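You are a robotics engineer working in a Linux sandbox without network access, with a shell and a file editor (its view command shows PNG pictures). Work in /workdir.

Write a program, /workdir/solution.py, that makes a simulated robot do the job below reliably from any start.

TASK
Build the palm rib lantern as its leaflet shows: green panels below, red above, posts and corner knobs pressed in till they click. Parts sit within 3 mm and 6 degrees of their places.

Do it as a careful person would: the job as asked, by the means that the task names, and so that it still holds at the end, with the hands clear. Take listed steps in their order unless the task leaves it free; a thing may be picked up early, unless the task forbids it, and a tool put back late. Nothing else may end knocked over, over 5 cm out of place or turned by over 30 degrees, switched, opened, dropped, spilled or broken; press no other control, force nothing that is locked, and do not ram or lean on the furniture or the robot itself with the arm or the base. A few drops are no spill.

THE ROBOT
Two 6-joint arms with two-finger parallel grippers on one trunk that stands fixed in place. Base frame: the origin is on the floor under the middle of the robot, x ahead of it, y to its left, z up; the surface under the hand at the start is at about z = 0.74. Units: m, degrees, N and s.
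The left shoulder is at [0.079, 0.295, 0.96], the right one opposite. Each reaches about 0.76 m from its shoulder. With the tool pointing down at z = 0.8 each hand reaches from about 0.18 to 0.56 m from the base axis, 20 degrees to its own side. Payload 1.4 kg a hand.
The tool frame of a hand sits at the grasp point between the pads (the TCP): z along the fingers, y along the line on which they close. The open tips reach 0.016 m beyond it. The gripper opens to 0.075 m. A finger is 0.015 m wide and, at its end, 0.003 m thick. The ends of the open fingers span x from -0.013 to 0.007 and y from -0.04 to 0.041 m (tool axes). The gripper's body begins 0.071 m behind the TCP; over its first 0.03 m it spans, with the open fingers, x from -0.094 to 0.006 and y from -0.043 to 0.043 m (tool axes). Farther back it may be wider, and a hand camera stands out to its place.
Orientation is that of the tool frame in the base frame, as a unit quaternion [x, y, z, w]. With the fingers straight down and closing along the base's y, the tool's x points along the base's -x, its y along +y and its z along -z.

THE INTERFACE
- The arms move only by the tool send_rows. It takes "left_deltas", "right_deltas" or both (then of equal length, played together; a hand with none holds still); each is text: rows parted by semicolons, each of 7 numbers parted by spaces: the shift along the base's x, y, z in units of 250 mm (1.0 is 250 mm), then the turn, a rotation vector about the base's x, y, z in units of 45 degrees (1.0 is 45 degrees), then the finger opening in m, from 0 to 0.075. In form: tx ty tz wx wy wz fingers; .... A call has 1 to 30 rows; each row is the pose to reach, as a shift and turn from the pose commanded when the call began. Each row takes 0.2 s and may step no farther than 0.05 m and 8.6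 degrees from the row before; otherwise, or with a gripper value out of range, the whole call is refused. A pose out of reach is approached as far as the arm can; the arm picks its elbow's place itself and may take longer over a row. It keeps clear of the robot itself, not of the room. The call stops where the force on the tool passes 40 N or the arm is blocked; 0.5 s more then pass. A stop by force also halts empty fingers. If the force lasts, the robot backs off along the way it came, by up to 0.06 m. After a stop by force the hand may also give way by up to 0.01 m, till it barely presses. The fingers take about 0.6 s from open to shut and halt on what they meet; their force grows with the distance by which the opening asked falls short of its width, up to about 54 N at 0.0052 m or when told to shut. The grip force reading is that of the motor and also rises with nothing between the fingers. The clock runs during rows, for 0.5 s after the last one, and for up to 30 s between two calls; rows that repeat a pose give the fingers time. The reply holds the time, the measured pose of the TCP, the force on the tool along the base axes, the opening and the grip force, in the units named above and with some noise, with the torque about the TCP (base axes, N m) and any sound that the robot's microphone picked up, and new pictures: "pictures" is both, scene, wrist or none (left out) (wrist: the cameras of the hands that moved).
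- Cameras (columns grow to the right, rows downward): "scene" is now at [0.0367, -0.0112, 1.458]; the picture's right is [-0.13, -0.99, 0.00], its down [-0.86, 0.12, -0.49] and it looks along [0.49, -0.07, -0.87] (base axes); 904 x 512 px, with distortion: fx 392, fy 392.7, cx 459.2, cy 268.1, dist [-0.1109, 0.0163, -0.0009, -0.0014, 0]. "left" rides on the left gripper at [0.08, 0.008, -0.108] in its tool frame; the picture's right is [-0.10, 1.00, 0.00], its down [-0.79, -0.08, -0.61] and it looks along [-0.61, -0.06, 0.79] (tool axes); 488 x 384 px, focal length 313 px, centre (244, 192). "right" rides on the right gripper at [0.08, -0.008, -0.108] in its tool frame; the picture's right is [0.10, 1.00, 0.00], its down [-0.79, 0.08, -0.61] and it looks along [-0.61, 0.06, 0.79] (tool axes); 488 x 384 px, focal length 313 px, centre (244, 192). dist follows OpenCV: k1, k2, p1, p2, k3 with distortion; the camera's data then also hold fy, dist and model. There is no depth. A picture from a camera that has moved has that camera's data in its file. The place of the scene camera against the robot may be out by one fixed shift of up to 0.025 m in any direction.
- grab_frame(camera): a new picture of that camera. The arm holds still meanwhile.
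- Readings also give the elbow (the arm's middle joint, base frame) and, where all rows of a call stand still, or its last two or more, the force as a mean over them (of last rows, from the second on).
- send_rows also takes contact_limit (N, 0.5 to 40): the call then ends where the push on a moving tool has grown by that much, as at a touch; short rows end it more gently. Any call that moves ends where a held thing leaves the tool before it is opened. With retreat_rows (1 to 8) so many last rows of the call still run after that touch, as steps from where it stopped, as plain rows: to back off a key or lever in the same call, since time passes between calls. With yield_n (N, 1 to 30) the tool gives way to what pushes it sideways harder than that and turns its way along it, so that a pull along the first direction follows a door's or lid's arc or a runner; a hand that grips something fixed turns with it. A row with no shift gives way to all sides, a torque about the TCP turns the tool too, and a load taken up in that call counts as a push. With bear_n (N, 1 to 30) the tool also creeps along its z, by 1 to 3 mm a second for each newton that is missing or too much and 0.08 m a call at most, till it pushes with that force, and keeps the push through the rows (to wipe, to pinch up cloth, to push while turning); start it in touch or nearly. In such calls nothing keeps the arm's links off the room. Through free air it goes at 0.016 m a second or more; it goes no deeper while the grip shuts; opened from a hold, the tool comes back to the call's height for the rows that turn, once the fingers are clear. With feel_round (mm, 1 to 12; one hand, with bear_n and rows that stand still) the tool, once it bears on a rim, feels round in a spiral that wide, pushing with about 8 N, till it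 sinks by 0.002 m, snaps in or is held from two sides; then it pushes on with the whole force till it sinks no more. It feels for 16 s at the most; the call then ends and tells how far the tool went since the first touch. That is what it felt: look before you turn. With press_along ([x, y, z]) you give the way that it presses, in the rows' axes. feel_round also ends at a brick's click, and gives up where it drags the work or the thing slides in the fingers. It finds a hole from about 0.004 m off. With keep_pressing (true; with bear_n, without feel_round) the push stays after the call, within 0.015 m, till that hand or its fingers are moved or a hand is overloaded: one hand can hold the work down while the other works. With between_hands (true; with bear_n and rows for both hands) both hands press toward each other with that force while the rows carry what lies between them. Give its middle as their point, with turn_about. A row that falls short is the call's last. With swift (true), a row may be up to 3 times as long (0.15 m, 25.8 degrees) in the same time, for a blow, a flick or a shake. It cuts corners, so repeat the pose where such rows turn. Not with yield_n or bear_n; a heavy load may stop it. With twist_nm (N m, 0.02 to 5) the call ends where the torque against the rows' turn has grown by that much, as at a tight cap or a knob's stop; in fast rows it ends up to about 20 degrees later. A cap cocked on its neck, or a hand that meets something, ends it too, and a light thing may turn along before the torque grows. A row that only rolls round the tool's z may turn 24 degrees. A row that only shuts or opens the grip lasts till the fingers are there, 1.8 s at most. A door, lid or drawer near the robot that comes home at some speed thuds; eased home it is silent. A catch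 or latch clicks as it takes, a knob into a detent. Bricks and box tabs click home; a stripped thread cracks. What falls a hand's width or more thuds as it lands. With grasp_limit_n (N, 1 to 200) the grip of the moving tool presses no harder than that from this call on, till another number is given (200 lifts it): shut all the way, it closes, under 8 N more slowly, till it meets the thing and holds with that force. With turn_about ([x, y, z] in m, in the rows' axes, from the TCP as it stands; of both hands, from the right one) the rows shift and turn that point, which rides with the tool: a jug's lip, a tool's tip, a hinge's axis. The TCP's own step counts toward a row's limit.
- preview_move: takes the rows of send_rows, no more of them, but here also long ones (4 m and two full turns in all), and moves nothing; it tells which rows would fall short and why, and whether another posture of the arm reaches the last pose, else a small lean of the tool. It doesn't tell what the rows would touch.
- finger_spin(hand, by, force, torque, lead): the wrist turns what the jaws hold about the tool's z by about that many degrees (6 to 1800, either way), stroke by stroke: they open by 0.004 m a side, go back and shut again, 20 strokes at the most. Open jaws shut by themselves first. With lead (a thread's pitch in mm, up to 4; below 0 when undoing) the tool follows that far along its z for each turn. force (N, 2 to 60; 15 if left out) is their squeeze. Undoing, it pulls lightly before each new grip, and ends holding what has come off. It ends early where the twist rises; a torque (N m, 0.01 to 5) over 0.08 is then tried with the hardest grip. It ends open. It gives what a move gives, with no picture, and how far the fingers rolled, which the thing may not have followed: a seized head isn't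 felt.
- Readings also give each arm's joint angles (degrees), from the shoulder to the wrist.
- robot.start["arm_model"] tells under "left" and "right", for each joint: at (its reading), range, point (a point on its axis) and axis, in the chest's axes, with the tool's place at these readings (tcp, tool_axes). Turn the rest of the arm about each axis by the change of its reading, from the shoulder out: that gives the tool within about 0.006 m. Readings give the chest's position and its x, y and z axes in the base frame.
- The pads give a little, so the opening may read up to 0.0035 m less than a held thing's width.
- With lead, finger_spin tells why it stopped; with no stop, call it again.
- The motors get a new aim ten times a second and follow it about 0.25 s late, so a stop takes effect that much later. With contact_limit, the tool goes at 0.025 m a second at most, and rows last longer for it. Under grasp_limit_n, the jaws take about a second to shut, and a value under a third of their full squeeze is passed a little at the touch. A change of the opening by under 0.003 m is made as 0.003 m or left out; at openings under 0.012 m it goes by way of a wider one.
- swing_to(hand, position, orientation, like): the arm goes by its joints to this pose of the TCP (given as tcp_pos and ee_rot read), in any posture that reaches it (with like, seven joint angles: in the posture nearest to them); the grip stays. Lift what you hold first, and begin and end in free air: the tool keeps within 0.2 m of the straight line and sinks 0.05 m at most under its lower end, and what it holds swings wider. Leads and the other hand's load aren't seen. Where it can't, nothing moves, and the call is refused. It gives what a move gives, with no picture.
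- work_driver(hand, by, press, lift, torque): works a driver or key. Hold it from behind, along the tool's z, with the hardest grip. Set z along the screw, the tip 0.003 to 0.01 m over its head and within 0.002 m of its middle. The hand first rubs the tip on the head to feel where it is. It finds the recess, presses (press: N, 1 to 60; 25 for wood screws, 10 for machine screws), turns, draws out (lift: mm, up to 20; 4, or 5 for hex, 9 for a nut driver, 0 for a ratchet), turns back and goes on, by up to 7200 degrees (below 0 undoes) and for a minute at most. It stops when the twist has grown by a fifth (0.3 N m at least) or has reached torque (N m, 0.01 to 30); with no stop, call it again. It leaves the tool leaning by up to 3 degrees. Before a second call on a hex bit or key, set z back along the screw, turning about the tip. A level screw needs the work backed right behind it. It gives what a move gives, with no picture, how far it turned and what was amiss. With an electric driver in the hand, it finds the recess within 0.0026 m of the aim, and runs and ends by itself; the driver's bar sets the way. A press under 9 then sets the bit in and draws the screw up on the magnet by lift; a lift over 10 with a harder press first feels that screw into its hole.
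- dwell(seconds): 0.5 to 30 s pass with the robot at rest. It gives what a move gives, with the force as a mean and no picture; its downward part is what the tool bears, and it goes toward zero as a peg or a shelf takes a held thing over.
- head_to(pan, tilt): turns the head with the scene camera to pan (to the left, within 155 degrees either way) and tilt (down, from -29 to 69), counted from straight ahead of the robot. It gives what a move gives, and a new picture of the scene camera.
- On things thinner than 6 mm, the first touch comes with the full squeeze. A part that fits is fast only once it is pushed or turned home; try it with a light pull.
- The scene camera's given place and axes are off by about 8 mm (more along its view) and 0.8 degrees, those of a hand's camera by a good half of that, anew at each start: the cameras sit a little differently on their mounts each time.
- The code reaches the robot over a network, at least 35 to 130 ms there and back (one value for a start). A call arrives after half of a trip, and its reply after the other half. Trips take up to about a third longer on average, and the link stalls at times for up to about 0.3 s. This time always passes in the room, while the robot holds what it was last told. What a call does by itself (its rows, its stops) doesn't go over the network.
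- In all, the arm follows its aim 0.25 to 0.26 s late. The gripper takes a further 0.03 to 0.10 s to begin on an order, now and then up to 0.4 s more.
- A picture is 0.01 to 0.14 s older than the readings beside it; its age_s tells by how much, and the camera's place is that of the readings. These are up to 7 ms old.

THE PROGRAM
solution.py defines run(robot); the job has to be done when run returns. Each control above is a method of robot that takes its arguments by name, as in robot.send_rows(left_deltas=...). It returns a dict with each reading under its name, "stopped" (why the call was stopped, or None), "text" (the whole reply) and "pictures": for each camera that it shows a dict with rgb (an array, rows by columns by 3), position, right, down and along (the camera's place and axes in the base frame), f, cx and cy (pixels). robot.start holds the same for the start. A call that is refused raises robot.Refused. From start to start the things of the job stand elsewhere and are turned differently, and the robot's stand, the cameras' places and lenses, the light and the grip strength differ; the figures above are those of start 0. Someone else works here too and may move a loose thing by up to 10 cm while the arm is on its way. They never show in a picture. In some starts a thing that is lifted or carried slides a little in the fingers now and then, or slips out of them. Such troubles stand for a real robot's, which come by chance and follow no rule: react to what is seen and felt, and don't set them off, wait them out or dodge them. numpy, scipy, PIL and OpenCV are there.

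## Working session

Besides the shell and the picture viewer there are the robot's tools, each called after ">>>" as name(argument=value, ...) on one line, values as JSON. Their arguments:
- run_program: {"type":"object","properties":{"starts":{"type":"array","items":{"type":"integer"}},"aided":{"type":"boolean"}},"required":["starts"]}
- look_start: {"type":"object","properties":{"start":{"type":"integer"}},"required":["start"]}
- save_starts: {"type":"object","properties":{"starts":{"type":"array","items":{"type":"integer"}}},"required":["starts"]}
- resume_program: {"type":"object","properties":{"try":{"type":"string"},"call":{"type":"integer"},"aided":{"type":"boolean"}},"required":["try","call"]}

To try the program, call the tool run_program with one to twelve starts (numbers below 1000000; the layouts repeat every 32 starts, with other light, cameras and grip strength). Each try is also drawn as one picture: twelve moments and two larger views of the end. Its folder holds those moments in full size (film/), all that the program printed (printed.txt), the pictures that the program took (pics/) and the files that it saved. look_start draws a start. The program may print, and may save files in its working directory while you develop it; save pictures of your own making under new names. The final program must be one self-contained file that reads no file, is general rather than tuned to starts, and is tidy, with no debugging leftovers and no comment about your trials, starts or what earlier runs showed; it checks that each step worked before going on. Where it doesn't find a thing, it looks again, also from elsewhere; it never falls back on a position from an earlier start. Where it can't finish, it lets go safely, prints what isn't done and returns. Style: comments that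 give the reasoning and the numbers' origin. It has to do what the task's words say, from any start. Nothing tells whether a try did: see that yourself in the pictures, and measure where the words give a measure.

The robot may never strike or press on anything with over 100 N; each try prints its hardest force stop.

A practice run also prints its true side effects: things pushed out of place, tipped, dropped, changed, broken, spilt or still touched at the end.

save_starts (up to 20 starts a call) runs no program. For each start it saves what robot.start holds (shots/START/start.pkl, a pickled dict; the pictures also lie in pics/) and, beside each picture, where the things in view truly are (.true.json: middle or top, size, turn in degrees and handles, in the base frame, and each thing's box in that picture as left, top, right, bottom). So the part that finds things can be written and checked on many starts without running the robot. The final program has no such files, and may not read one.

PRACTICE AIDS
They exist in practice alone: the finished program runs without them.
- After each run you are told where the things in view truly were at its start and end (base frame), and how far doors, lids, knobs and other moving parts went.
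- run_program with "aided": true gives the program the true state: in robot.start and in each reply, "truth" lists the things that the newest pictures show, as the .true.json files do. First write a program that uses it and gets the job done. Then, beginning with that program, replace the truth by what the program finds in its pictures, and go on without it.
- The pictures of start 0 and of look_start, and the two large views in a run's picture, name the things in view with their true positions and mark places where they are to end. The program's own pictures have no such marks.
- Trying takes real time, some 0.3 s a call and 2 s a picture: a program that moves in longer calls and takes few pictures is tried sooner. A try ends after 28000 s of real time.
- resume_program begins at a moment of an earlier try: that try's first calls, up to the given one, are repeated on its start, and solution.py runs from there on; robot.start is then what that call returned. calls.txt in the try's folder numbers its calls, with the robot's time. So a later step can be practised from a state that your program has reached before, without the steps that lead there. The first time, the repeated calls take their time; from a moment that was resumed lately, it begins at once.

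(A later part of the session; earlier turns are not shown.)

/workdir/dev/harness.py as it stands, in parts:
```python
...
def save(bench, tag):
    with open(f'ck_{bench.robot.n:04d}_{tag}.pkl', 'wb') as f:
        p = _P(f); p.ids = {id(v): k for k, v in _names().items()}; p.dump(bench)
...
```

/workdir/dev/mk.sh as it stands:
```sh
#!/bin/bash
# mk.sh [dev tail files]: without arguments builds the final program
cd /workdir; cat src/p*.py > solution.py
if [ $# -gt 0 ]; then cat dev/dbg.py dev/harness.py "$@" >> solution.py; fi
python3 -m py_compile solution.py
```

```bash
cd /workdir && cat src/p9*.py
```

```text
# ------------------------------------------------------------------------------------- the job

def leaflet_seats(base):
    """The lantern's seats in the order of the leaflet's steps."""
    corners = shift(*(CORNERS * POST_AT * MM).T)
    walls = turn("z", [0, 90, 180, 270]) @ shift(y=POST_AT * MM)
    middle = [np.eye(4)]
    foot = BASE_TOP - TENON
    shoulder, peg = foot + POST_SHOULDER, foot + POST_LENGTH
    deck = shoulder + FRAME_TOP
    # Kind, places, height of its underside when home, and height at which it first meets something.
    steps = [(CUP, middle, RECESS_FLOOR, BASE_TOP), (CANDLE, middle, RECESS_FLOOR + CUP_FLOOR, RECESS_FLOOR + 22),
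             (POST, corners, foot, BASE_TOP), (PANELS[GREEN], walls, BASE_TOP, peg),
             (PANELS[RED], walls, BASE_TOP + PANEL_HEIGHT, peg), (FRAME, middle, shoulder, peg),
             (KNOB, corners, deck, peg), (ROOF, middle, deck - ROOF_PLUG, deck)]
    return [Seat(kind, base, shift(z=home * MM) @ place, (first - home) * MM, clicks=kind in (POST, KNOB))
            for kind, places, home, first in steps for place in places]


class Job(Worker):
    """Makes room, slides the base to where both hands reach all over it, and follows the leaflet."""

    def __init__(self, robot):
        super().__init__(robot)
        self.seats += leaflet_seats(self.base)
        self.steps = list(dict.fromkeys(seat.kind for seat in self.seats))
        self.fetched = []  # parts that have been put down nearer by
        self.searched = 0  # how often each place has been searched in vain

    def loose(self):
        return [part for part in self.parts if part.parent is None and part not in self.lost]

    def spare(self, kind):
        return [part for part in self.of_kind(kind) if part.parent is not self.base or part in self.lost]

    def overlook(self):
        """Clears the scene camera's view, and finds again what is not where it was."""
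        self.park()
        holding = any(arm.held for arm in self.arms)
        if holding and not self.lost:  # that arm has stayed over the table, so the last overview is the better one
            return
        self.overview = self.take_picture(self.head)
        for part in self.loose():
            # Nothing is learnt from this coarse view, whose errors would be the same each time.
            share = self.observe(part, self.overview, self.head, enough=2)
            evidence = self.evidence(part, self.overview, self.head)
            if evidence is not None and evidence < (0.7 if share is not None and share < 0.5 else 0):
                self.lose(part)
        self.search_picture(self.overview, self.head)
        if not self.lost and not holding:
            self.fence(self.overview)

    def peer(self, marks, **options):
        """Brings a free hand's camera to where it sees the marks, and returns it; None if it cannot."""
        arm = self.arms[int(marks[:, 1].mean() < 0)]
        arm = arm.other if arm.held else arm
        if not arm.other.held:
            arm.other.park()
        view = self.best_view(arm, marks, **options)
        if view is None:
            return None
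        arm.travel(view, grip=0.075)
        return arm.camera

    def inspect(self, parts):
        """Looks closely at parts that seem out of reach, as the scene camera places them to 5 mm only."""
        for part in parts:
            top = part.kind.cloud[part.kind.cloud[:, 2] > 0.6 * part.kind.cloud[:, 2].max()]
            camera = not isinstance(part.parent, Arm) and self.peer(carry(part.pose, top[::1 + len(top) // 20]))
            if camera:
                (part.parent or part).let_slide(3 * MM, 1)
                self.expect([camera], part.parent, part)
                if not self.plain_to_see(part):
                    self.lose(part)

    def hunt(self, part):
        """Searches with the hands' cameras, first where the scene camera cannot see."""
        places = np.array(box(np.arange(0.2, 0.8, 0.08), np.arange(-0.6, 0.5, 0.08), [TABLE]))
        patches = places[:, None] + np.array(box(*[np.linspace(-0.04, 0.04, 5)] * 2, [0.01]))
        before_wall = self.wall.kind.gaps(self.wall.pose, patches.reshape(-1, 3)).reshape(len(places), -1) > 0
        hidden = (before_wall & ~self.bare(patches)).mean(1)
        last = part.pose[:3, 3] if part.pose[2, 3] else [0.4, 0, 0]  # a part that was never seen is at the origin
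        nearness = length((places - last)[:, :2]) / (1 if part.pose[2, 3] else 3)
        chosen = np.argsort(nearness / 0.1 - 2 * np.minimum(hidden, 0.5) + 3 * self.searched)[:16]
        self.searched = self.searched + np.isin(np.arange(len(places)), chosen)
        for index in chosen:
            camera = self.peer(patches[index, ::2])
            if camera:
                self.look([camera])
                self.search_picture(*self.shots[0], places[index, :2, None] + [-0.16, 0.16])
            if part not in self.lost:
                self.searched = 0
                return
        if part.kind in LYING and part not in self.dropped:  # next, the same places are searched for it on its side
            self.dropped.add(part)
            self.searched = 0
        raise Trouble(f"the {part.kind.name} is nowhere to be seen")

    def examine(self, part):
        """Finds a fallen part anew from above: seen from one of its ends, it could lie either way round."""
        marks = carry(part.pose, part.kind.cloud[::1 + len(part.kind.cloud) // 20])
        camera = part.parent is None and self.peer(marks, elevation=80)
        if camera:
            self.lose(part)
            self.look([camera])
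            self.search_picture(*self.shots[0], marks.mean(0)[:2, None] + [-0.12, 0.12])
            if part in self.lost:
                raise Trouble(f"the {part.kind.name} does not lie where it seemed to")
        self.dropped.remove(part)

    # ---- making room

    def crowding(self, spot, part, pose):
        """Whether a part at this pose is in the way of the base's slide to the spot, or of the hands there."""
        cloud = carry(pose, part.kind.cloud) * [1, 1, 0] + (TABLE + 0.01) * Z
        way = between(self.base.pose, spot, np.linspace(0, 1, 12))
        slide = min(BASE.gaps(step, cloud).min() for step in way[1:])
        return slide < 0.012 or (part.kind in HANDLING and BASE.gaps(spot, cloud.mean(0)[None])[0] < 0.05)

    def work_spot(self):
        """Where the lantern is best built.  The hands reach least far at its top; both reach all of it
        when it stands about 0.34 m out, midway between the shoulders and square to them."""
        quarter = turn("z", 90 * np.round(yaw_of(self.base.pose) / 90))
        places = np.array(box(np.arange(0.31, 0.42, 0.01), np.arange(-0.09, 0.091, 0.015), [TABLE]))
        others = [part for part in self.loose() if part is not self.base]
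        racks = self.of_kind(POST_RACK, PANEL_RACK)

        def trouble(index, _):
            spot = shift(*places[index]) @ quarter
            if not self.bare(carry(spot, np.array(box(*[np.linspace(-0.08, 0.08, 7)] * 2, [0]))), self.things).all():
                return np.inf, None
            blockers = [part for part in others if self.crowding(spot, part, part.pose)]
            room = min(rack.kind.gaps(rack.pose, carry(spot, BASE.cloud)).min() for rack in racks)
            if set(blockers) & set(racks):
                return np.inf, None
            return len(blockers) + (max(0.05 - room, 0) / 0.02) ** 2, spot

        spot = cheapest(length((places[:, :2] - [0.34, 0]) / [0.035, 0.04]) ** 2, trouble)[2]
        if spot is None:
            raise Trouble("there is no room to build the lantern")
        return spot

    def open_places(self, part, rest, spot):
        """Seats on bare table near the part, with room round them and clear of the lantern's spot.

        rest is how the part is to stand or lie, given at the origin.
        """
        places = np.array(box(np.arange(0.26, 0.54, 0.02), np.arange(-0.56, 0.56, 0.02), [TABLE]))
        reach = length(carry(rest, part.kind.cloud)[:, :2]).max()
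        around = np.vstack([ring(radius, 0, sides=16) for radius in (reach / 2, reach + 0.012)])
        places = places[self.bare(places[:, None] + around, [part]).all(1)]
        probes = (places[:, None] + around + 0.01 * Z).reshape(-1, 3)
        room = np.min([other.kind.gaps(other.pose, probes).reshape(-1, len(around)).min(1)
                       for other in self.things if other is not part and len(other.kind.blocks)], 0)
        places = places[(room > max(0.013, 0.043 - reach)) & (length(places - spot[:3, 3]) > reach + 0.14)]
        seats = []
        for place in places[np.argsort(length(places - part.pose[:3, 3]) + np.abs(places[:, 0] - 0.38))]:
            pose = shift(*place) @ rest
            if (len(seats) < 8 and all(length((pose - seat.pose)[:3, 3]) > 0.05 for seat in seats)
                    and not self.crowding(spot, part, pose)):
                seats.append(Seat(part.kind, None, pose))
        return seats

    def plan_aside(self, part, spot, limit=np.inf):
        """A plan to stand a part in its rack, or on the table clear of the lantern's spot."""
        if part.kind in RACKED:
            seats = self.free_seats(part.kind, False)
        else:
            seats = self.open_places(part, turn("z", yaw_of(part.pose)), spot)
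        return choose(self.arms, part, seats, limit) if seats else None

    def plan_lying(self, part):
        """A plan to lay a fallen part down elsewhere, so that it can be stood up from there."""
        lies, spot = part.local, self.base.pose
        if not choose(self.arms, part, [Seat(part.kind, None, lies)]):
            return None
        for yaw in (180, 135, -135, 90, -90, 45, -45):
            for seat in self.open_places(part, turn("z", yaw) @ LYING[part.kind], spot)[:4]:
                part.local = seat.local
                onward = self.plan_aside(part, spot, limit=12)
                part.local = lies
                plan = onward and choose(self.arms, part, [seat])
                if plan:
                    return plan
        return None

    def shut_in(self, part, spot):
        """Whether a lantern at the spot would keep the hands from the part."""
        if length(part.pose[:3, 3] - spot[:3, 3]) > 0.25:
            return False
        things = self.things
        self.things = things + [SimpleNamespace(kind=LANTERN, pose=spot)]
        plan = choose(self.arms, part, [Seat(part.kind, None, part.pose)])
        self.things = things
        return plan is None

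    def next_for_base(self, spot):
        """The next move towards having the base at the spot, or None when it is there."""
        off = twist_of(inverse(spot) @ self.base.pose)
        if length(off[:2]) < 0.015 and abs(np.degrees(off[5])) < 8:
            return None
        movable = [part for part in self.loose() if part is not self.base and part.kind in HANDLING]
        blockers = [part for part in movable if self.crowding(spot, part, part.pose)]
        for plan in (self.plan_aside(part, spot) for part in blockers):
            if plan:
                return plan
        if blockers:
            self.inspect(blockers)
            raise Trouble(f"the {blockers[0].kind.name} cannot be put out of the base's way")
        for part in movable:
            plan = self.shut_in(part, spot) and self.plan_aside(part, spot)
            if plan:
                return plan
        plan = choose(self.arms, self.base, [Seat(BASE, None, spot)], turning=False)
        if not plan:
            self.inspect([self.base])
            raise Trouble("the base cannot be reached")
        return plan

    # ---- building

    def plan_amends(self, held):
        """A plan to put right what the last move has left undone, or None."""
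        part, self.offered = self.offered, None
        # A part that would not go in may sit otherwise in the hand than it seems, even on its side.
        # So it is put down, looked at from above and taken afresh.
        plan = self.plan_aside(part, self.base.pose) if part in held else None
        if plan and part.kind in LYING:
            self.dropped.add(part)
        for part, presses in self.unclicked.items():
            if part.parent is self.base and part not in self.lost and presses < 3 and not held and not plan:
                seat = Seat(part.kind, self.base, part.local, TENON * MM, clicks=True)
                plan = choose(self.arms, part, [seat], turning=False)
        return plan

    def next_for(self, kind):
        """The next move towards filling the seats for a kind of part, the far ones first; None when all are done."""
        held = [arm.held for arm in self.arms if arm.held]
        plan, seats = self.plan_amends(held), self.free_seats(kind, True)
        if plan or not seats:
            return plan
        parts = held or [part for part in self.spare(kind) if part not in self.lost]
        for part in parts if kind in PICKING_UP else []:
            # Only one that was picked up flat is held less than 50 mm from its foot.
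            flat = inverse(part.local)[2, 3] < 0.05 if held else tilt_of(part.pose) > 45
            plan = flat and choose(self.arms, part, [Seat(kind, None, part.pose)], turning=False, ways=PICKING_UP)
            if plan:
                return plan
        for seat in sorted(seats, key=lambda seat: -seat.pose[0, 3]):
            best = None
            for part in sorted(parts, key=lambda part: length(part.pose[:3, 3] - seat.pose[:3, 3])):
                best = choose(self.arms, part, [seat], best.cost - 0.3 if best else np.inf) or best
            if best and (best.cost < 5 or best.part.parent or best.part in self.fetched):
                return best
        # Where no one grip suits both ends, the part is put down nearer by and taken afresh.
        for part in (part for part in parts if self.fetched.count(part) < 3):
            lying = part.parent is None and tilt_of(part.pose) > 45
            plan = self.plan_aside(part, self.base.pose) or lying and self.plan_lying(part)
            if plan:
                self.fetched.append(part)
                return plan
        if best:
            return best
        self.inspect(parts)
        raise Trouble(f"no {kind.name} can be reached")

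    def get_clear(self):
        """After a trouble: gets the hands out into free air, with whatever they hold."""
        for arm in self.arms:
            if arm.gaps(arm.joints, load=arm.load())[0] > (0.05 if self.lost else 0.015):
                continue
            if arm.held:
                self.lift(arm)
            else:
                arm.set_grip(min(arm.opening + 0.008, 0.075))
                way_out = backed(arm.pose, [0.04, 0.03, 0.02, 0.01, 0])
                arm.glide(way_out[np.argmax(arm.room(arm.joints_at(way_out)) > 0)], step=0.008)

    def persist(self, kind, next_move):
        """Carries out moves till none is left, looking over the table before each one."""
        failures, troubled = 0, False
        while True:
            try:
                if troubled:
                    troubled = False
                    self.get_clear()
                self.overlook()
                for part in self.lost[:]:
                    # A large thing that is not known could be run into.  A knob can wait till it is needed,
                    # as the racks' contents may hide it till then.
                    needed = kind is KNOB and set(self.spare(KNOB)) <= set(self.lost)
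                    if part in self.lost and (part.kind is not KNOB or needed):
                        self.hunt(part)
                for part in self.dropped - set(self.lost):
                    self.examine(part)
                plan = next_move()
                if plan is None:
                    return
                self.carry_out(plan)
                if plan.seat.parent is self.base:
                    failures = 0
            except (Trouble, self.robot.Refused) as trouble:
                failures, troubled = failures + 1, True
                print(f"Trouble: {trouble}.")
                if failures > 5:
                    raise Trouble(f"no headway with the {kind.name}") from trouble

    def prepare(self):
        self.survey()
        for arm in self.arms[::-1]:
            self.calibrate(arm)
        self.overlook()

    def place_base(self):
        spot = self.work_spot()
        self.persist(BASE, lambda: self.next_for_base(spot))

    def build(self):
        for kind in self.steps:
            self.persist(kind, functools.partial(self.next_for, kind))

    def put_back(self):
        """Puts what is still held into its rack or on the table."""
        for arm in self.arms:
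            plan = arm.held and self.plan_aside(arm.held, self.base.pose)
            if plan:
                self.carry_out(plan)

    def let_go(self):
        """Lets go of what could not be put back, as low as it will go."""
        for arm in self.arms:
            if arm.held:
                poses = raised(arm.pose, -np.arange(0, 0.3, 0.004))
                joints = arm.joints_at(poses)
                free = (arm.room(joints) > 0) & (arm.gaps(np.nan_to_num(joints), load=arm.load()) > 0)
                arm.glide(poses[max(np.argmin(free) - 1, 0)], step=0.006)
                arm.held.hand_over(None)
                arm.held = None
                arm.set_grip(arm.held_width + 0.015)

    def finish(self):
        """Leaves the hands empty and clear of the work, and tells what is not done."""
        for step in (self.get_clear, self.put_back, self.let_go, self.get_clear, self.park):
            try:
                step()
            except (Trouble, self.robot.Refused) as trouble:
                print(f"Trouble: {trouble}.")
        self.faults += [f"a {part.kind.name} has not clicked" for part in self.unclicked]
        for kind in self.steps:
            missing = len(self.free_seats(kind, True))
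            if missing:
                self.faults.append(f"{missing} x {kind.name} not put in")
        print("Not done: " + "; ".join(self.faults) + "." if self.faults else "The lantern is built.")


def run(robot):
    job = Job(robot)
    try:
        job.prepare()
        job.place_base()
        job.build()
    except Exception as trouble:  # whatever has gone wrong, the hands must let go and get clear
        print(f"Giving up: {trouble}.")
    job.finish()
```

```bash
cd /workdir && dev/mk.sh && wc solution.py && grep -n -i -E "open\(|pickle|truth|dbg|harness|import " solution.py; awk 'length>120' solution.py | wc -l; python3 -m pyflakes solution.py 2>/dev/null | head; cp -r src /tmp/src_049; md5sum solution.py; cat dev/sum.sh
```

```text
  2591  16692 135147 solution.py
10:import functools
11:import itertools
12:import re
13:from types import SimpleNamespace
15:import cv2
16:import numpy as np
17:from scipy.spatial import ConvexHull
18:from scipy.spatial.transform import Rotation
0
543c07c9aa3766781c78197c4f8e8a29  solution.py
#!/bin/bash
cd /workdir; date; for d in runs/$1_*; do echo "== $d: $(grep -cE PECK $d/dev.txt) pecks"; grep -E 'Trouble|stopped|hangs|lost:|GAVE|Not done|built|robot.s body|STEP' $d/dev.txt | cut -c1-170 | uniq -c | head -${2:-14}; done
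```

>>> run_program(starts=[112,113,114,115,116,117,118,119,120,121,122,123], aided=false)

```text
start 112: the program ran to its end; ended at 2611 s after 848 calls; force stops 0; side effects: none; picture: runs/049_start112/film.png
truly, at the start (base frame, m): lantern base middle [0.517, 0.083, 0.752], turned -94.0 degrees; candle cup middle [0.701, 0.265, 0.751], turned 138.0 degrees; battery candle middle [0.318, -0.005, 0.771], turned -86.0 degrees; green woven panel middle [0.435, 0.419, 0.776], turned -90.0 degrees; green woven panel middle [0.485, 0.291, 0.776], turned -90.0 degrees; green woven panel middle [0.585, 0.419, 0.776], turned -90.0 degrees; green woven panel middle [0.535, 0.291, 0.776], turned -90.0 degrees; red woven panel middle [0.485, 0.419, 0.776], turned -90.0 degrees; red woven panel middle [0.435, 0.291, 0.776], turned -90.0 degrees; red woven panel middle [0.535, 0.419, 0.776], turned -90.0 degrees; red woven panel middle [0.585, 0.291, 0.776], turned -90.0 degrees; top frame middle [0.466, -0.244, 0.745], turned -149.0 degrees; lantern roof middle [0.348, 0.205, 0.765], turned -14.0 degrees; grooved post middle [0.6, -0.085, 0.829], turned -90.0 degrees; corner knob middle [0.382, 0.091, 0.752], turned -101.0 degrees; grooved post middle [0.6, -0.135, 0.829], turned -90.0 degrees
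truly, at the end (base frame, m): lantern base middle [0.363, 0.003, 0.752], turned -89.0 degrees; green woven panel middle [0.305, 0.002, 0.794], turned 91.0 degrees; red woven panel middle [0.305, 0.002, 0.854], turned -89.0 degrees; top frame middle [0.363, 0.003, 0.891], turned -89.0 degrees; lantern roof middle [0.362, 0.003, 0.913], turned 1.0 degrees; grooved post middle [0.304, 0.06, 0.829], turned -89.0 degrees; corner knob middle [0.421, -0.054, 0.908], turned -116.0 degrees; corner knob middle [0.305, -0.056, 0.908], turned 21.0 degrees; grooved post middle [0.305, -0.056, 0.829], turned -90.0 degrees; corner knob middle [0.42, 0.062, 0.908], turned -67.0 degrees; corner knob middle [0.304, 0.06, 0.908], turned 38.0 degrees
Trouble: the knob is not where it was.
The lantern is built.

start 113: the program ran to its end; ended at 2306 s after 773 calls; force stops 0; side effects: none; picture: runs/049_start113/film.png
truly, at the start (base frame, m): lantern base middle [0.459, 0.114, 0.752], turned -92.0 degrees; candle cup middle [0.58, 0.075, 0.751], turned 88.0 degrees; battery candle middle [0.278, 0.392, 0.771], turned -43.0 degrees; green woven panel middle [0.385, 0.419, 0.776], turned -90.0 degrees; green woven panel middle [0.435, 0.291, 0.776], turned -90.0 degrees; green woven panel middle [0.535, 0.419, 0.776], turned -90.0 degrees; green woven panel middle [0.485, 0.291, 0.776], turned -90.0 degrees; red woven panel middle [0.435, 0.419, 0.776], turned -90.0 degrees; red woven panel middle [0.385, 0.291, 0.776], turned -90.0 degrees; red woven panel middle [0.485, 0.419, 0.776], turned -90.0 degrees; red woven panel middle [0.535, 0.291, 0.776], turned -90.0 degrees; top frame middle [0.342, -0.271, 0.745], turned -19.0 degrees; lantern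 roof middle [0.36, -0.084, 0.765], turned -85.0 degrees; grooved post middle [0.55, -0.085, 0.829], turned -90.0 degrees; corner knob middle [0.472, -0.281, 0.752], turned 172.0 degrees; grooved post middle [0.55, -0.135, 0.829], turned -90.0 degrees
truly, at the end (base frame, m): lantern base middle [0.344, 0.003, 0.752], turned -89.0 degrees; green woven panel middle [0.286, 0.003, 0.794], turned 90.0 degrees; green woven panel middle [0.344, 0.061, 0.794], turned 1.0 degrees; red woven panel middle [0.344, 0.061, 0.854], turned 0.0 degrees; red woven panel middle [0.286, 0.002, 0.854], turned -89.0 degrees; top frame middle [0.344, 0.003, 0.891], turned 90.0 degrees; lantern roof middle [0.344, 0.003, 0.913], turned 1.0 degrees; grooved post middle [0.286, 0.06, 0.829], turned 1.0 degrees; corner knob middle [0.287, -0.056, 0.908], turned -160.0 degrees; corner knob middle [0.402, 0.062, 0.908], turned -176.0 degrees; grooved post middle [0.402, 0.062, 0.829], turned 1.0 degrees; corner knob middle [0.403, -0.054, 0.908], turned 119.0 degrees; grooved post middle [0.287, -0.056, 0.829], turned 1.0 degrees; corner knob middle [0.286, 0.06, 0.908], turned -18.0 degrees
Trouble: the knob has been moved.
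The lantern is built.

start 114: the program ran to its end; ended at 2308 s after 744 calls; force stops 0; side effects: none; picture: runs/049_start114/film.png
truly, at the start (base frame, m): lantern base middle [0.366, -0.033, 0.752], turned -87.0 degrees; candle cup middle [0.491, 0.067, 0.751], turned -155.0 degrees; battery candle middle [0.393, -0.147, 0.771], turned -94.0 degrees; green woven panel middle [0.285, 0.269, 0.776], turned -90.0 degrees; green woven panel middle [0.335, 0.141, 0.776], turned -90.0 degrees; green woven panel middle [0.435, 0.269, 0.776], turned -90.0 degrees; green woven panel middle [0.385, 0.141, 0.776], turned -90.0 degrees; red woven panel middle [0.335, 0.269, 0.776], turned -90.0 degrees; red woven panel middle [0.285, 0.141, 0.776], turned -90.0 degrees; red woven panel middle [0.385, 0.269, 0.776], turned -90.0 degrees; red woven panel middle [0.435, 0.141, 0.776], turned -90.0 degrees; top frame middle [0.286, -0.494, 0.745], turned 75.0 degrees; lantern roof middle [0.283, -0.25, 0.765], turned 48.0 degrees; grooved post middle [0.45, -0.235, 0.829], turned -90.0 degrees; corner knob middle [0.47, -0.18, 0.752], turned 57.0 degrees; grooved post middle [0.45, -0.285, 0.829], turned -90.0 degrees
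truly, at the end (base frame, m): lantern base middle [0.339, -0.023, 0.752], turned -91.0 degrees; green woven panel middle [0.338, -0.081, 0.794], turned -1.0 degrees; green woven panel middle [0.28, -0.023, 0.794], turned -91.0 degrees; red woven panel middle [0.338, -0.082, 0.854], turned -1.0 degrees; red woven panel middle [0.339, 0.035, 0.854], turned -1.0 degrees; red woven panel middle [0.28, -0.022, 0.854], turned -91.0 degrees; red woven panel middle [0.396, -0.024, 0.854], turned -90.0 degrees; top frame middle [0.338, -0.023, 0.891], turned 179.0 degrees; lantern roof middle [0.339, -0.024, 0.913], turned 0.0 degrees; grooved post middle [0.397, 0.034, 0.829], turned -90.0 degrees; corner knob middle [0.397, 0.034, 0.908], turned 41.0 degrees; grooved post middle [0.396, -0.082, 0.829], turned -90.0 degrees; corner knob middle [0.281, 0.035, 0.908], turned -7.0 degrees; grooved post middle [0.281, 0.035, 0.829], turned -1.0 degrees; corner knob middle [0.396, -0.082, 0.908], turned 105.0 degrees; grooved post middle [0.28, -0.081, 0.829], turned -90.0 degrees
The lantern is built.

start 115: the program ran to its end; ended at 2260 s after 772 calls; force stops 0; side effects: none; picture: runs/049_start115/film.png
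truly, at the start (base frame, m): lantern base middle [0.364, 0.168, 0.752], turned -60.0 degrees; candle cup middle [0.284, 0.366, 0.751], turned -38.0 degrees; battery candle middle [0.525, 0.143, 0.771], turned -77.0 degrees; green woven panel middle [0.335, 0.469, 0.776], turned -90.0 degrees; green woven panel middle [0.385, 0.341, 0.776], turned -90.0 degrees; green woven panel middle [0.485, 0.469, 0.776], turned -90.0 degrees; green woven panel middle [0.435, 0.341, 0.776], turned -90.0 degrees; red woven panel middle [0.385, 0.469, 0.776], turned -90.0 degrees; red woven panel middle [0.335, 0.341, 0.776], turned -90.0 degrees; red woven panel middle [0.435, 0.469, 0.776], turned -90.0 degrees; red woven panel middle [0.485, 0.341, 0.776], turned -90.0 degrees; top frame middle [0.316, -0.243, 0.745], turned 87.0 degrees; lantern roof middle [0.366, -0.024, 0.765], turned -137.0 degrees; grooved post middle [0.5, -0.035, 0.829], turned -90.0 degrees; corner knob middle [0.579, 0.138, 0.752], turned 101.0 degrees; grooved post middle [0.5, -0.085, 0.829], turned -90.0 degrees
truly, at the end (base frame, m): lantern base middle [0.342, 0.013, 0.752], turned -89.0 degrees; green woven panel middle [0.284, 0.012, 0.794], turned 91.0 degrees; green woven panel middle [0.341, 0.071, 0.794], turned -179.0 degrees; red woven panel middle [0.341, 0.071, 0.854], turned -179.0 degrees; red woven panel middle [0.284, 0.012, 0.854], turned 92.0 degrees; top frame middle [0.341, 0.013, 0.891], turned -179.0 degrees; lantern roof middle [0.342, 0.013, 0.913], turned -89.0 degrees; corner knob middle [0.283, 0.07, 0.908], turned 71.0 degrees; grooved post middle [0.399, 0.072, 0.829], turned 1.0 degrees; corner knob middle [0.399, 0.072, 0.908], turned -65.0 degrees; grooved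 post middle [0.285, -0.046, 0.829], turned 1.0 degrees; corner knob middle [0.285, -0.046, 0.908], turned -90.0 degrees; grooved post middle [0.283, 0.07, 0.829], turned 1.0 degrees; corner knob middle [0.401, -0.044, 0.908], turned 68.0 degrees
The lantern is built.

start 116: the program ran to its end; ended at 2345 s after 804 calls; force stops 0; side effects: none; picture: runs/049_start116/film.png
truly, at the start (base frame, m): lantern base middle [0.486, -0.067, 0.752], turned -97.0 degrees; candle cup middle [0.274, 0.136, 0.751], turned -144.0 degrees; battery candle middle [0.333, -0.021, 0.771], turned -81.0 degrees; green woven panel middle [0.335, 0.269, 0.776], turned -90.0 degrees; green woven panel middle [0.385, 0.141, 0.776], turned -90.0 degrees; green woven panel middle [0.485, 0.269, 0.776], turned -90.0 degrees; green woven panel middle [0.435, 0.141, 0.776], turned -90.0 degrees; red woven panel middle [0.385, 0.269, 0.776], turned -90.0 degrees; red woven panel middle [0.335, 0.141, 0.776], turned -90.0 degrees; red woven panel middle [0.435, 0.269, 0.776], turned -90.0 degrees; red woven panel middle [0.485, 0.141, 0.776], turned -90.0 degrees; top frame middle [0.343, -0.456, 0.745], turned -92.0 degrees; lantern roof middle [0.327, -0.179, 0.765], turned 86.0 degrees; grooved post middle [0.5, -0.235, 0.829], turned -90.0 degrees; corner knob middle [0.409, 0.051, 0.752], turned -156.0 degrees; grooved post middle [0.5, -0.285, 0.829], turned -90.0 degrees
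truly, at the end (base frame, m): lantern base middle [0.361, -0.029, 0.752], turned -90.0 degrees; battery candle middle [0.361, -0.029, 0.791], turned -82.0 degrees; green woven panel middle [0.36, -0.086, 0.794], turned 0.0 degrees; green woven panel middle [0.361, 0.029, 0.794], turned 0.0 degrees; green woven panel middle [0.303, -0.028, 0.794], turned -90.0 degrees; green woven panel middle [0.419, -0.029, 0.794], turned -90.0 degrees; red woven panel middle [0.361, -0.087, 0.854], turned 0.0 degrees; red woven panel middle [0.419, -0.029, 0.854], turned -90.0 degrees; red woven panel middle [0.303, -0.028, 0.854], turned -90.0 degrees; red woven panel middle [0.36, 0.029, 0.854], turned 0.0 degrees; top frame middle [0.36, -0.029, 0.891], turned 0.0 degrees; lantern roof middle [0.36, -0.029, 0.913], turned 90.0 degrees; grooved post middle [0.419, 0.029, 0.829], turned -90.0 degrees; corner knob middle [0.303, 0.029, 0.908], turned -124.0 degrees; grooved post middle [0.419, -0.087, 0.829], turned -90.0 degrees; corner knob middle [0.419, 0.029, 0.908], turned -165.0 degrees
Trouble: the knob is not where it was.
The lantern is built.

start 117: the program ran to its end; ended at 2394 s after 787 calls; force stops 0; side effects: none; picture: runs/049_start117/film.png
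truly, at the start (base frame, m): lantern base middle [0.514, 0.13, 0.752], turned 173.0 degrees; candle cup middle [0.302, 0.122, 0.751], turned -133.0 degrees; battery candle middle [0.239, 0.273, 0.771], turned -12.0 degrees; green woven panel middle [0.335, 0.469, 0.776], turned -90.0 degrees; green woven panel middle [0.385, 0.341, 0.776], turned -90.0 degrees; green woven panel middle [0.485, 0.469, 0.776], turned -90.0 degrees; green woven panel middle [0.435, 0.341, 0.776], turned -90.0 degrees; red woven panel middle [0.385, 0.469, 0.776], turned -90.0 degrees; red woven panel middle [0.335, 0.341, 0.776], turned -90.0 degrees; red woven panel middle [0.435, 0.469, 0.776], turned -90.0 degrees; red woven panel middle [0.485, 0.341, 0.776], turned -90.0 degrees; top frame middle [0.291, -0.172, 0.745], turned -117.0 degrees; lantern roof middle [0.284, 0.01, 0.765], turned 168.0 degrees; grooved post middle [0.5, -0.035, 0.829], turned -90.0 degrees; corner knob middle [0.442, -0.066, 0.752], turned -31.0 degrees; grooved post middle [0.5, -0.085, 0.829], turned -90.0 degrees
truly, at the end (base frame, m): lantern base middle [0.336, 0.054, 0.752], turned -178.0 degrees; green woven panel middle [0.278, 0.052, 0.794], turned 92.0 degrees; green woven panel middle [0.334, 0.112, 0.794], turned -178.0 degrees; red woven panel middle [0.335, 0.113, 0.854], turned -178.0 degrees; red woven panel middle [0.278, 0.052, 0.854], turned 92.0 degrees; top frame middle [0.336, 0.054, 0.891], turned -88.0 degrees; lantern roof middle [0.336, 0.054, 0.913], turned -178.0 degrees; grooved post middle [0.392, 0.114, 0.829], turned -88.0 degrees; corner knob middle [0.276, 0.11, 0.908], turned 0.0 degrees; grooved post middle [0.28, -0.006, 0.829], turned 2.0 degrees; corner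 knob middle [0.396, -0.002, 0.908], turned 121.0 degrees; grooved post middle [0.276, 0.11, 0.829], turned 2.0 degrees; corner knob middle [0.28, -0.006, 0.908], turned -65.0 degrees; corner knob middle [0.392, 0.114, 0.908], turned -24.0 degrees
Trouble: the knob is not where it was.
The lantern is built.

start 118: the program ran to its end; ended at 2324 s after 780 calls; force stops 0; side effects: none; picture: runs/049_start118/film.png
truly, at the start (base frame, m): lantern base middle [0.501, 0.0, 0.752], turned 94.0 degrees; candle cup middle [0.238, 0.27, 0.751], turned 20.0 degrees; battery candle middle [0.231, 0.179, 0.771], turned 153.0 degrees; green woven panel middle [0.335, 0.319, 0.776], turned -90.0 degrees; green woven panel middle [0.385, 0.191, 0.776], turned -90.0 degrees; green woven panel middle [0.485, 0.319, 0.776], turned -90.0 degrees; green woven panel middle [0.435, 0.191, 0.776], turned -90.0 degrees; red woven panel middle [0.385, 0.319, 0.776], turned -90.0 degrees; red woven panel middle [0.335, 0.191, 0.776], turned -90.0 degrees; red woven panel middle [0.435, 0.319, 0.776], turned -90.0 degrees; red woven panel middle [0.485, 0.191, 0.776], turned -90.0 degrees; top frame middle [0.386, -0.301, 0.745], turned 174.0 degrees; lantern roof middle [0.28, 0.068, 0.765], turned 180.0 degrees; grooved post middle [0.5, -0.185, 0.829], turned -90.0 degrees; corner knob middle [0.358, 0.083, 0.752], turned -100.0 degrees; grooved post middle [0.5, -0.235, 0.829], turned -90.0 degrees
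truly, at the end (base frame, m): lantern base middle [0.347, -0.001, 0.752], turned 91.0 degrees; green woven panel middle [0.346, 0.057, 0.794], turned -179.0 degrees; green woven panel middle [0.405, 0.0, 0.794], turned -89.0 degrees; green woven panel middle [0.289, -0.003, 0.794], turned 91.0 degrees; green woven panel middle [0.348, -0.059, 0.794], turned 1.0 degrees; red woven panel middle [0.346, 0.057, 0.854], turned -178.0 degrees; red woven panel middle [0.405, 0.0, 0.854], turned -89.0 degrees; red woven panel middle [0.289, -0.002, 0.854], turned 91.0 degrees; red woven panel middle [0.348, -0.059, 0.854], turned 2.0 degrees; top frame middle [0.347, -0.001, 0.891], turned -89.0 degrees; lantern roof middle [0.346, -0.001, 0.913], turned 91.0 degrees; grooved post middle [0.406, -0.058, 0.829], turned -87.0 degrees; corner knob middle [0.288, 0.055, 0.908], turned -113.0 degrees; grooved post middle [0.404, 0.058, 0.829], turned 1.0 degrees; corner knob middle [0.404, 0.058, 0.908], turned -116.0 degrees; grooved post middle [0.29, -0.061, 0.829], turned -88.0 degrees
The lantern is built.

start 119: the program ran to its end; ended at 2194 s after 749 calls; force stops 0; side effects: none; picture: runs/049_start119/film.png
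truly, at the start (base frame, m): lantern base middle [0.495, 0.017, 0.752], turned -20.0 degrees; candle cup middle [0.274, 0.035, 0.751], turned 33.0 degrees; battery candle middle [0.375, -0.183, 0.771], turned -65.0 degrees; green woven panel middle [0.335, 0.319, 0.776], turned -90.0 degrees; green woven panel middle [0.385, 0.191, 0.776], turned -90.0 degrees; green woven panel middle [0.485, 0.319, 0.776], turned -90.0 degrees; green woven panel middle [0.435, 0.191, 0.776], turned -90.0 degrees; red woven panel middle [0.385, 0.319, 0.776], turned -90.0 degrees; red woven panel middle [0.335, 0.191, 0.776], turned -90.0 degrees; red woven panel middle [0.435, 0.319, 0.776], turned -90.0 degrees; red woven panel middle [0.485, 0.191, 0.776], turned -90.0 degrees; top frame middle [0.3, -0.413, 0.745], turned -170.0 degrees; lantern roof middle [0.26, -0.184, 0.765], turned -176.0 degrees; grooved post middle [0.5, -0.185, 0.829], turned -90.0 degrees; corner knob middle [0.443, -0.123, 0.752], turned -103.0 degrees; grooved post middle [0.5, -0.235, 0.829], turned -90.0 degrees
truly, at the end (base frame, m): lantern base middle [0.343, 0.006, 0.752], turned 2.0 degrees; candle cup middle [0.343, 0.006, 0.767], turned 34.0 degrees; battery candle middle [0.343, 0.006, 0.791], turned -34.0 degrees; green woven panel middle [0.341, 0.064, 0.794], turned -178.0 degrees; green woven panel middle [0.401, 0.008, 0.794], turned -88.0 degrees; green woven panel middle [0.284, 0.004, 0.794], turned 92.0 degrees; red woven panel middle [0.342, 0.064, 0.854], turned -178.0 degrees; red woven panel middle [0.285, 0.005, 0.854], turned 92.0 degrees; top frame middle [0.343, 0.006, 0.891], turned -89.0 degrees; lantern roof middle [0.342, 0.006, 0.913], turned -178.0 degrees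; corner knob middle [0.402, -0.05, 0.908], turned -87.0 degrees; grooved post middle [0.399, 0.066, 0.829], turned 1.0 degrees; corner knob middle [0.283, 0.062, 0.908], turned -35.0 degrees; grooved post middle [0.286, -0.053, 0.829], turned 2.0 degrees; corner knob middle [0.399, 0.066, 0.908], turned 142.0 degrees; grooved post middle [0.283, 0.062, 0.829], turned 1.0 degrees
The lantern is built.

start 120: the program ran to its end; ended at 2352 s after 767 calls; force stops 0; side effects: none; picture: runs/049_start120/film.png
truly, at the start (base frame, m): lantern base middle [0.535, 0.12, 0.752], turned 14.0 degrees; candle cup middle [0.303, 0.318, 0.751], turned 65.0 degrees; battery candle middle [0.511, -0.037, 0.771], turned -89.0 degrees; green woven panel middle [0.385, 0.419, 0.776], turned -90.0 degrees; green woven panel middle [0.435, 0.291, 0.776], turned -90.0 degrees; green woven panel middle [0.535, 0.419, 0.776], turned -90.0 degrees; green woven panel middle [0.485, 0.291, 0.776], turned -90.0 degrees; red woven panel middle [0.435, 0.419, 0.776], turned -90.0 degrees; red woven panel middle [0.385, 0.291, 0.776], turned -90.0 degrees; red woven panel middle [0.485, 0.419, 0.776], turned -90.0 degrees; red woven panel middle [0.535, 0.291, 0.776], turned -90.0 degrees; top frame middle [0.353, -0.342, 0.745], turned -109.0 degrees; lantern roof middle [0.336, 0.003, 0.765], turned -60.0 degrees; grooved post middle [0.55, -0.085, 0.829], turned -90.0 degrees; corner knob middle [0.31, -0.096, 0.752], turned 173.0 degrees; grooved post middle [0.55, -0.135, 0.829], turned -90.0 degrees
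truly, at the end (base frame, m): lantern base middle [0.359, 0.037, 0.752], turned 0.0 degrees; candle cup middle [0.358, 0.038, 0.767], turned -9.0 degrees; battery candle middle [0.358, 0.038, 0.791], turned -88.0 degrees; green woven panel middle [0.417, 0.037, 0.794], turned 90.0 degrees; green woven panel middle [0.301, 0.037, 0.794], turned 90.0 degrees; green woven panel middle [0.359, 0.095, 0.794], turned 0.0 degrees; red woven panel middle [0.359, 0.095, 0.854], turned -180.0 degrees; red woven panel middle [0.301, 0.038, 0.854], turned -90.0 degrees; top frame middle [0.358, 0.037, 0.891], turned 0.0 degrees; lantern roof middle [0.358, 0.037, 0.913], turned 0.0 degrees; grooved post middle [0.417, 0.095, 0.829], turned -90.0 degrees; corner knob middle [0.417, 0.095, 0.908], turned -171.0 degrees; grooved post middle [0.301, -0.021, 0.829], turned -1.0 degrees; corner knob middle [0.417, -0.021, 0.908], turned 51.0 degrees; grooved post middle [0.301, 0.095, 0.829], turned -1.0 degrees; corner knob middle [0.301, 0.095, 0.908], turned -128.0 degrees
The lantern is built.

start 121: the program ran to its end; ended at 2428 s after 831 calls; force stops 0; side effects: none; picture: runs/049_start121/film.png
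truly, at the start (base frame, m): lantern base middle [0.41, 0.084, 0.752], turned 82.0 degrees; candle cup middle [0.231, 0.165, 0.751], turned -132.0 degrees; battery candle middle [0.229, 0.021, 0.771], turned -131.0 degrees; green woven panel middle [0.335, 0.369, 0.776], turned -90.0 degrees; green woven panel middle [0.385, 0.241, 0.776], turned -90.0 degrees; green woven panel middle [0.485, 0.369, 0.776], turned -90.0 degrees; green woven panel middle [0.435, 0.241, 0.776], turned -90.0 degrees; red woven panel middle [0.385, 0.369, 0.776], turned -90.0 degrees; red woven panel middle [0.335, 0.241, 0.776], turned -90.0 degrees; red woven panel middle [0.435, 0.369, 0.776], turned -90.0 degrees; red woven panel middle [0.485, 0.241, 0.776], turned -90.0 degrees; top frame middle [0.333, -0.335, 0.745], turned -106.0 degrees; lantern roof middle [0.372, -0.086, 0.765], turned -86.0 degrees; grooved post middle [0.5, -0.135, 0.829], turned -90.0 degrees; corner knob middle [0.524, 0.088, 0.752], turned -87.0 degrees; grooved post middle [0.5, -0.185, 0.829], turned -90.0 degrees
truly, at the end (base frame, m): lantern base middle [0.356, 0.007, 0.752], turned 92.0 degrees; green woven panel middle [0.354, 0.065, 0.794], turned -178.0 degrees; green woven panel middle [0.298, 0.005, 0.794], turned 91.0 degrees; red woven panel middle [0.354, 0.065, 0.854], turned -178.0 degrees; red woven panel middle [0.298, 0.005, 0.854], turned 92.0 degrees; top frame middle [0.356, 0.007, 0.891], turned 2.0 degrees; lantern roof middle [0.356, 0.008, 0.913], turned 2.0 degrees; corner knob middle [0.416, -0.05, 0.908], turned -147.0 degrees; grooved post middle [0.412, 0.066, 0.829], turned 1.0 degrees; corner knob middle [0.296, 0.063, 0.908], turned -11.0 degrees; grooved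 post middle [0.3, -0.053, 0.829], turned 2.0 degrees; corner knob middle [0.412, 0.066, 0.908], turned -106.0 degrees; grooved post middle [0.296, 0.063, 0.829], turned 2.0 degrees; corner knob middle [0.3, -0.053, 0.908], turned 170.0 degrees
Trouble: the knob is not where it was.
The lantern is built.

start 122: the program ran to its end; ended at 2385 s after 811 calls; force stops 0; side effects: none; picture: runs/049_start122/film.png
truly, at the start (base frame, m): lantern base middle [0.404, 0.108, 0.752], turned -170.0 degrees; candle cup middle [0.213, 0.38, 0.751], turned 155.0 degrees; battery candle middle [0.214, 0.229, 0.771], turned 124.0 degrees; green woven panel middle [0.285, 0.419, 0.776], turned -90.0 degrees; green woven panel middle [0.335, 0.291, 0.776], turned -90.0 degrees; green woven panel middle [0.435, 0.419, 0.776], turned -90.0 degrees; green woven panel middle [0.385, 0.291, 0.776], turned -90.0 degrees; red woven panel middle [0.335, 0.419, 0.776], turned -90.0 degrees; red woven panel middle [0.285, 0.291, 0.776], turned -90.0 degrees; red woven panel middle [0.385, 0.419, 0.776], turned -90.0 degrees; red woven panel middle [0.435, 0.291, 0.776], turned -90.0 degrees; top frame middle [0.292, -0.322, 0.745], turned 162.0 degrees; lantern roof middle [0.316, -0.127, 0.765], turned 54.0 degrees; grooved post middle [0.45, -0.085, 0.829], turned -90.0 degrees; corner knob middle [0.534, 0.028, 0.752], turned -103.0 degrees; grooved post middle [0.45, -0.135, 0.829], turned -90.0 degrees
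truly, at the end (base frame, m): lantern base middle [0.349, 0.057, 0.752], turned -177.0 degrees; candle cup middle [0.349, 0.057, 0.767], turned 95.0 degrees; battery candle middle [0.349, 0.057, 0.791], turned 65.0 degrees; green woven panel middle [0.351, -0.001, 0.794], turned -177.0 degrees; green woven panel middle [0.346, 0.115, 0.794], turned -178.0 degrees; green woven panel middle [0.406, 0.06, 0.794], turned 93.0 degrees; green woven panel middle [0.291, 0.054, 0.794], turned 93.0 degrees; red woven panel middle [0.346, 0.115, 0.854], turned 3.0 degrees; red woven panel middle [0.407, 0.061, 0.854], turned 93.0 degrees; red woven panel middle [0.29, 0.055, 0.854], turned -87.0 degrees; top frame middle [0.348, 0.057, 0.891], turned -87.0 degrees; lantern roof middle [0.349, 0.057, 0.913], turned 93.0 degrees; corner knob middle [0.288, 0.112, 0.908], turned -102.0 degrees; grooved post middle [0.404, 0.118, 0.829], turned -87.0 degrees; corner knob middle [0.293, -0.004, 0.908], turned -55.0 degrees; grooved post middle [0.293, -0.004, 0.829], turned 3.0 degrees
Trouble: the fingers stand 0 mm apart, so do not hold the top frame.
Trouble: the fingers stand 0 mm apart, so do not hold the roof.
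The lantern is built.

start 123: the program ran to its end; ended at 2331 s after 783 calls; force stops 0; side effects: none; picture: runs/049_start123/film.png
truly, at the start (base frame, m): lantern base middle [0.464, 0.127, 0.752], turned 81.0 degrees; candle cup middle [0.268, 0.247, 0.751], turned -92.0 degrees; battery candle middle [0.31, 0.149, 0.771], turned 23.0 degrees; green woven panel middle [0.335, 0.419, 0.776], turned -90.0 degrees; green woven panel middle [0.385, 0.291, 0.776], turned -90.0 degrees; green woven panel middle [0.485, 0.419, 0.776], turned -90.0 degrees; green woven panel middle [0.435, 0.291, 0.776], turned -90.0 degrees; red woven panel middle [0.385, 0.419, 0.776], turned -90.0 degrees; red woven panel middle [0.335, 0.291, 0.776], turned -90.0 degrees; red woven panel middle [0.435, 0.419, 0.776], turned -90.0 degrees; red woven panel middle [0.485, 0.291, 0.776], turned -90.0 degrees; top frame middle [0.316, -0.279, 0.745], turned -95.0 degrees; lantern roof middle [0.296, -0.029, 0.765], turned 67.0 degrees; grooved post middle [0.5, -0.085, 0.829], turned -90.0 degrees; corner knob middle [0.252, 0.097, 0.752], turned -18.0 degrees; grooved post middle [0.5, -0.135, 0.829], turned -90.0 degrees
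truly, at the end (base frame, m): lantern base middle [0.328, -0.026, 0.752], turned 91.0 degrees; battery candle middle [0.327, -0.026, 0.791], turned 9.0 degrees; green woven panel middle [0.386, -0.025, 0.794], turned 91.0 degrees; green woven panel middle [0.328, -0.084, 0.794], turned -180.0 degrees; green woven panel middle [0.27, -0.027, 0.794], turned -89.0 degrees; red woven panel middle [0.386, -0.025, 0.854], turned 91.0 degrees; red woven panel middle [0.327, 0.031, 0.854], turned 1.0 degrees; red woven panel middle [0.329, -0.085, 0.854], turned -179.0 degrees; red woven panel middle [0.27, -0.027, 0.854], turned -89.0 degrees; top frame middle [0.328, -0.026, 0.891], turned 1.0 degrees; lantern roof middle [0.328, -0.027, 0.913], turned 1.0 degrees; grooved post middle [0.386, -0.083, 0.829], turned -89.0 degrees; corner knob middle [0.27, -0.085, 0.908], turned -32.0 degrees; grooved post middle [0.385, 0.033, 0.829], turned -89.0 degrees; corner knob middle [0.269, 0.031, 0.908], turned -136.0 degrees; grooved post middle [0.27, -0.085, 0.829], turned -88.0 degrees
The lantern is built.
```

```bash
cd /workdir && ls runs/049_start122 runs/049_start122/film && head -5 runs/049_start122/calls.txt | cut -c1-250 && for s in 112 113 114 115 116 117 118 119 120 121 122 123; do echo -n "$s: "; grep -o -i -E "snap[a-z ]*|click[a-z ]*|thud[a-z ]*|crack[a-z ]*" runs/049_start$s/calls.txt | sort | uniq -c | tr '\n' ';'; echo; done
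```

```text
runs/049_start122:
calls.txt
film
film.png
pics
printed.txt
solution.py

runs/049_start122/film:
00_0s.png
01_136s.png
02_286s.png
03_459s.png
04_747s.png
05_996s.png
06_1393s.png
07_1633s.png
08_1772s.png
09_1887s.png
10_2246s.png
11_2385s.png
1 3.5 s send_rows
2 7.1 s send_rows
3 9.2 s head_to
4 9.3 s grab_frame
5 33.4 s send_rows
112: 
113: 
114: 
115: 
116: 
117: 
118: 
119: 
120: 
121: 
122: 
123: 
```

View /workdir/runs/049_start122/film.png

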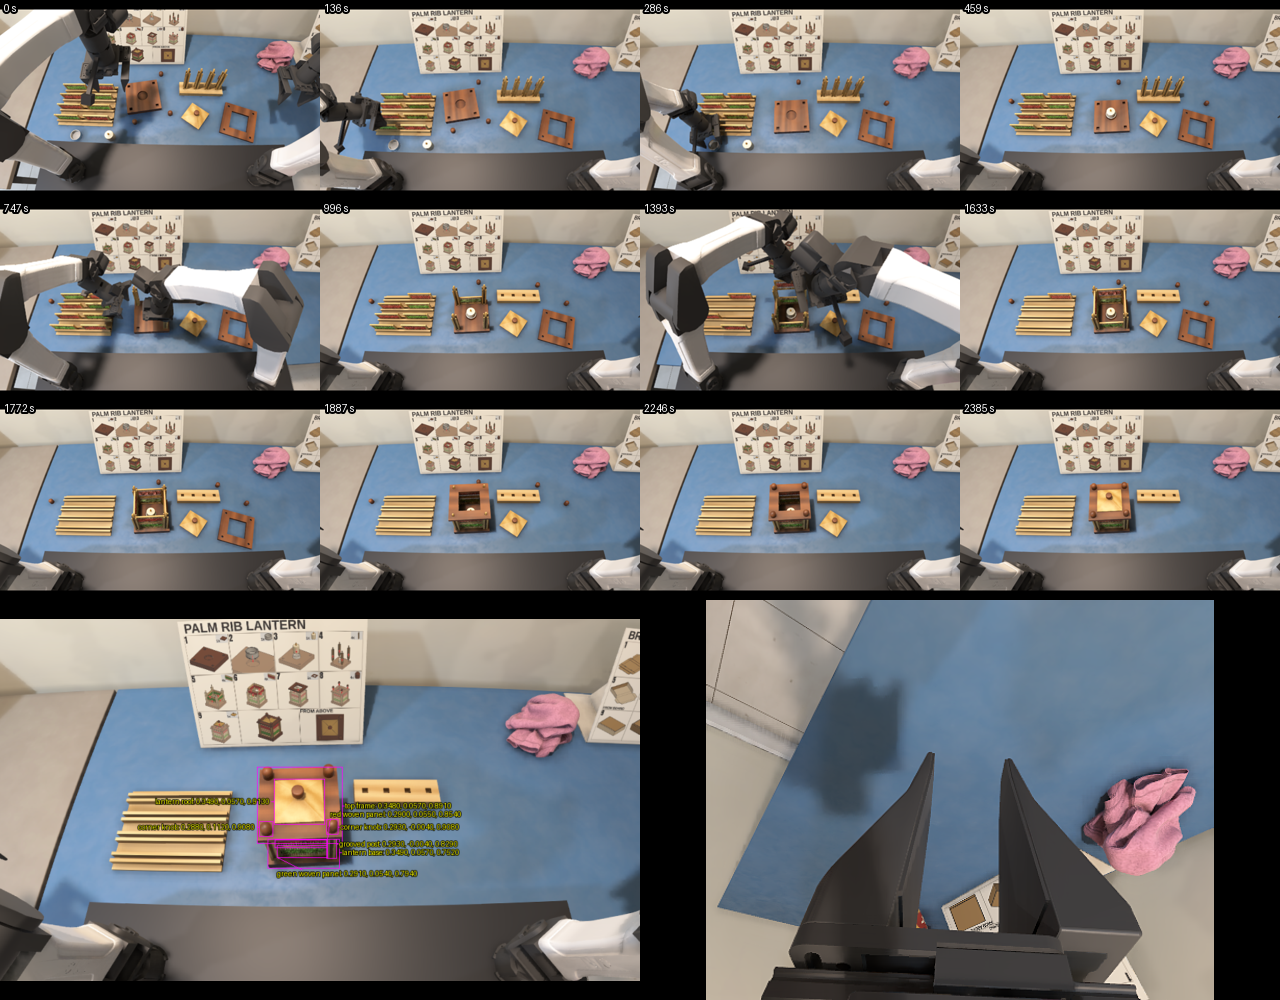

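```bash
cd /workdir && cat > /tmp/mont.py <<'E'
import glob,sys
from PIL import Image, ImageDraw
run=sys.argv[1]
ds=sorted(glob.glob(f'runs/{run}_*'))
W,H=520,300
m=Image.new('RGB',(W*3,H*((len(ds)+2)//3)))
for i,d in enumerate(ds):
    f=sorted(glob.glob(d+'/film/*.png'))[-1]
    im=Image.open(f).convert('RGB'); w,h=im.size
    im=im.crop((int(w*.12),int(h*.22),int(w*.80),int(h*.90))).resize((W,H),Image.LANCZOS)
    ImageDraw.Draw(im).text((4,4),d[-8:],fill='yellow')
    m.paste(im,((i%3)*W,(i//3)*H))
m.save('/tmp/m.png'); print(w,h)
E
python3 /tmp/mont.py 049; ls runs/049_start122/pics | wc -l; ls runs/049_start122/pics | sed -n '1,6p'; grep -n -c grab runs/049_start122/calls.txt; cat runs/049_start122/printed.txt
```

```text
640 400
480
000_left.json
000_left.png
000_right.json
000_right.png
000_scene.json
000_scene.png
236
Trouble: the fingers stand 0 mm apart, so do not hold the top frame.
Trouble: the fingers stand 0 mm apart, so do not hold the roof.
The lantern is built.
```

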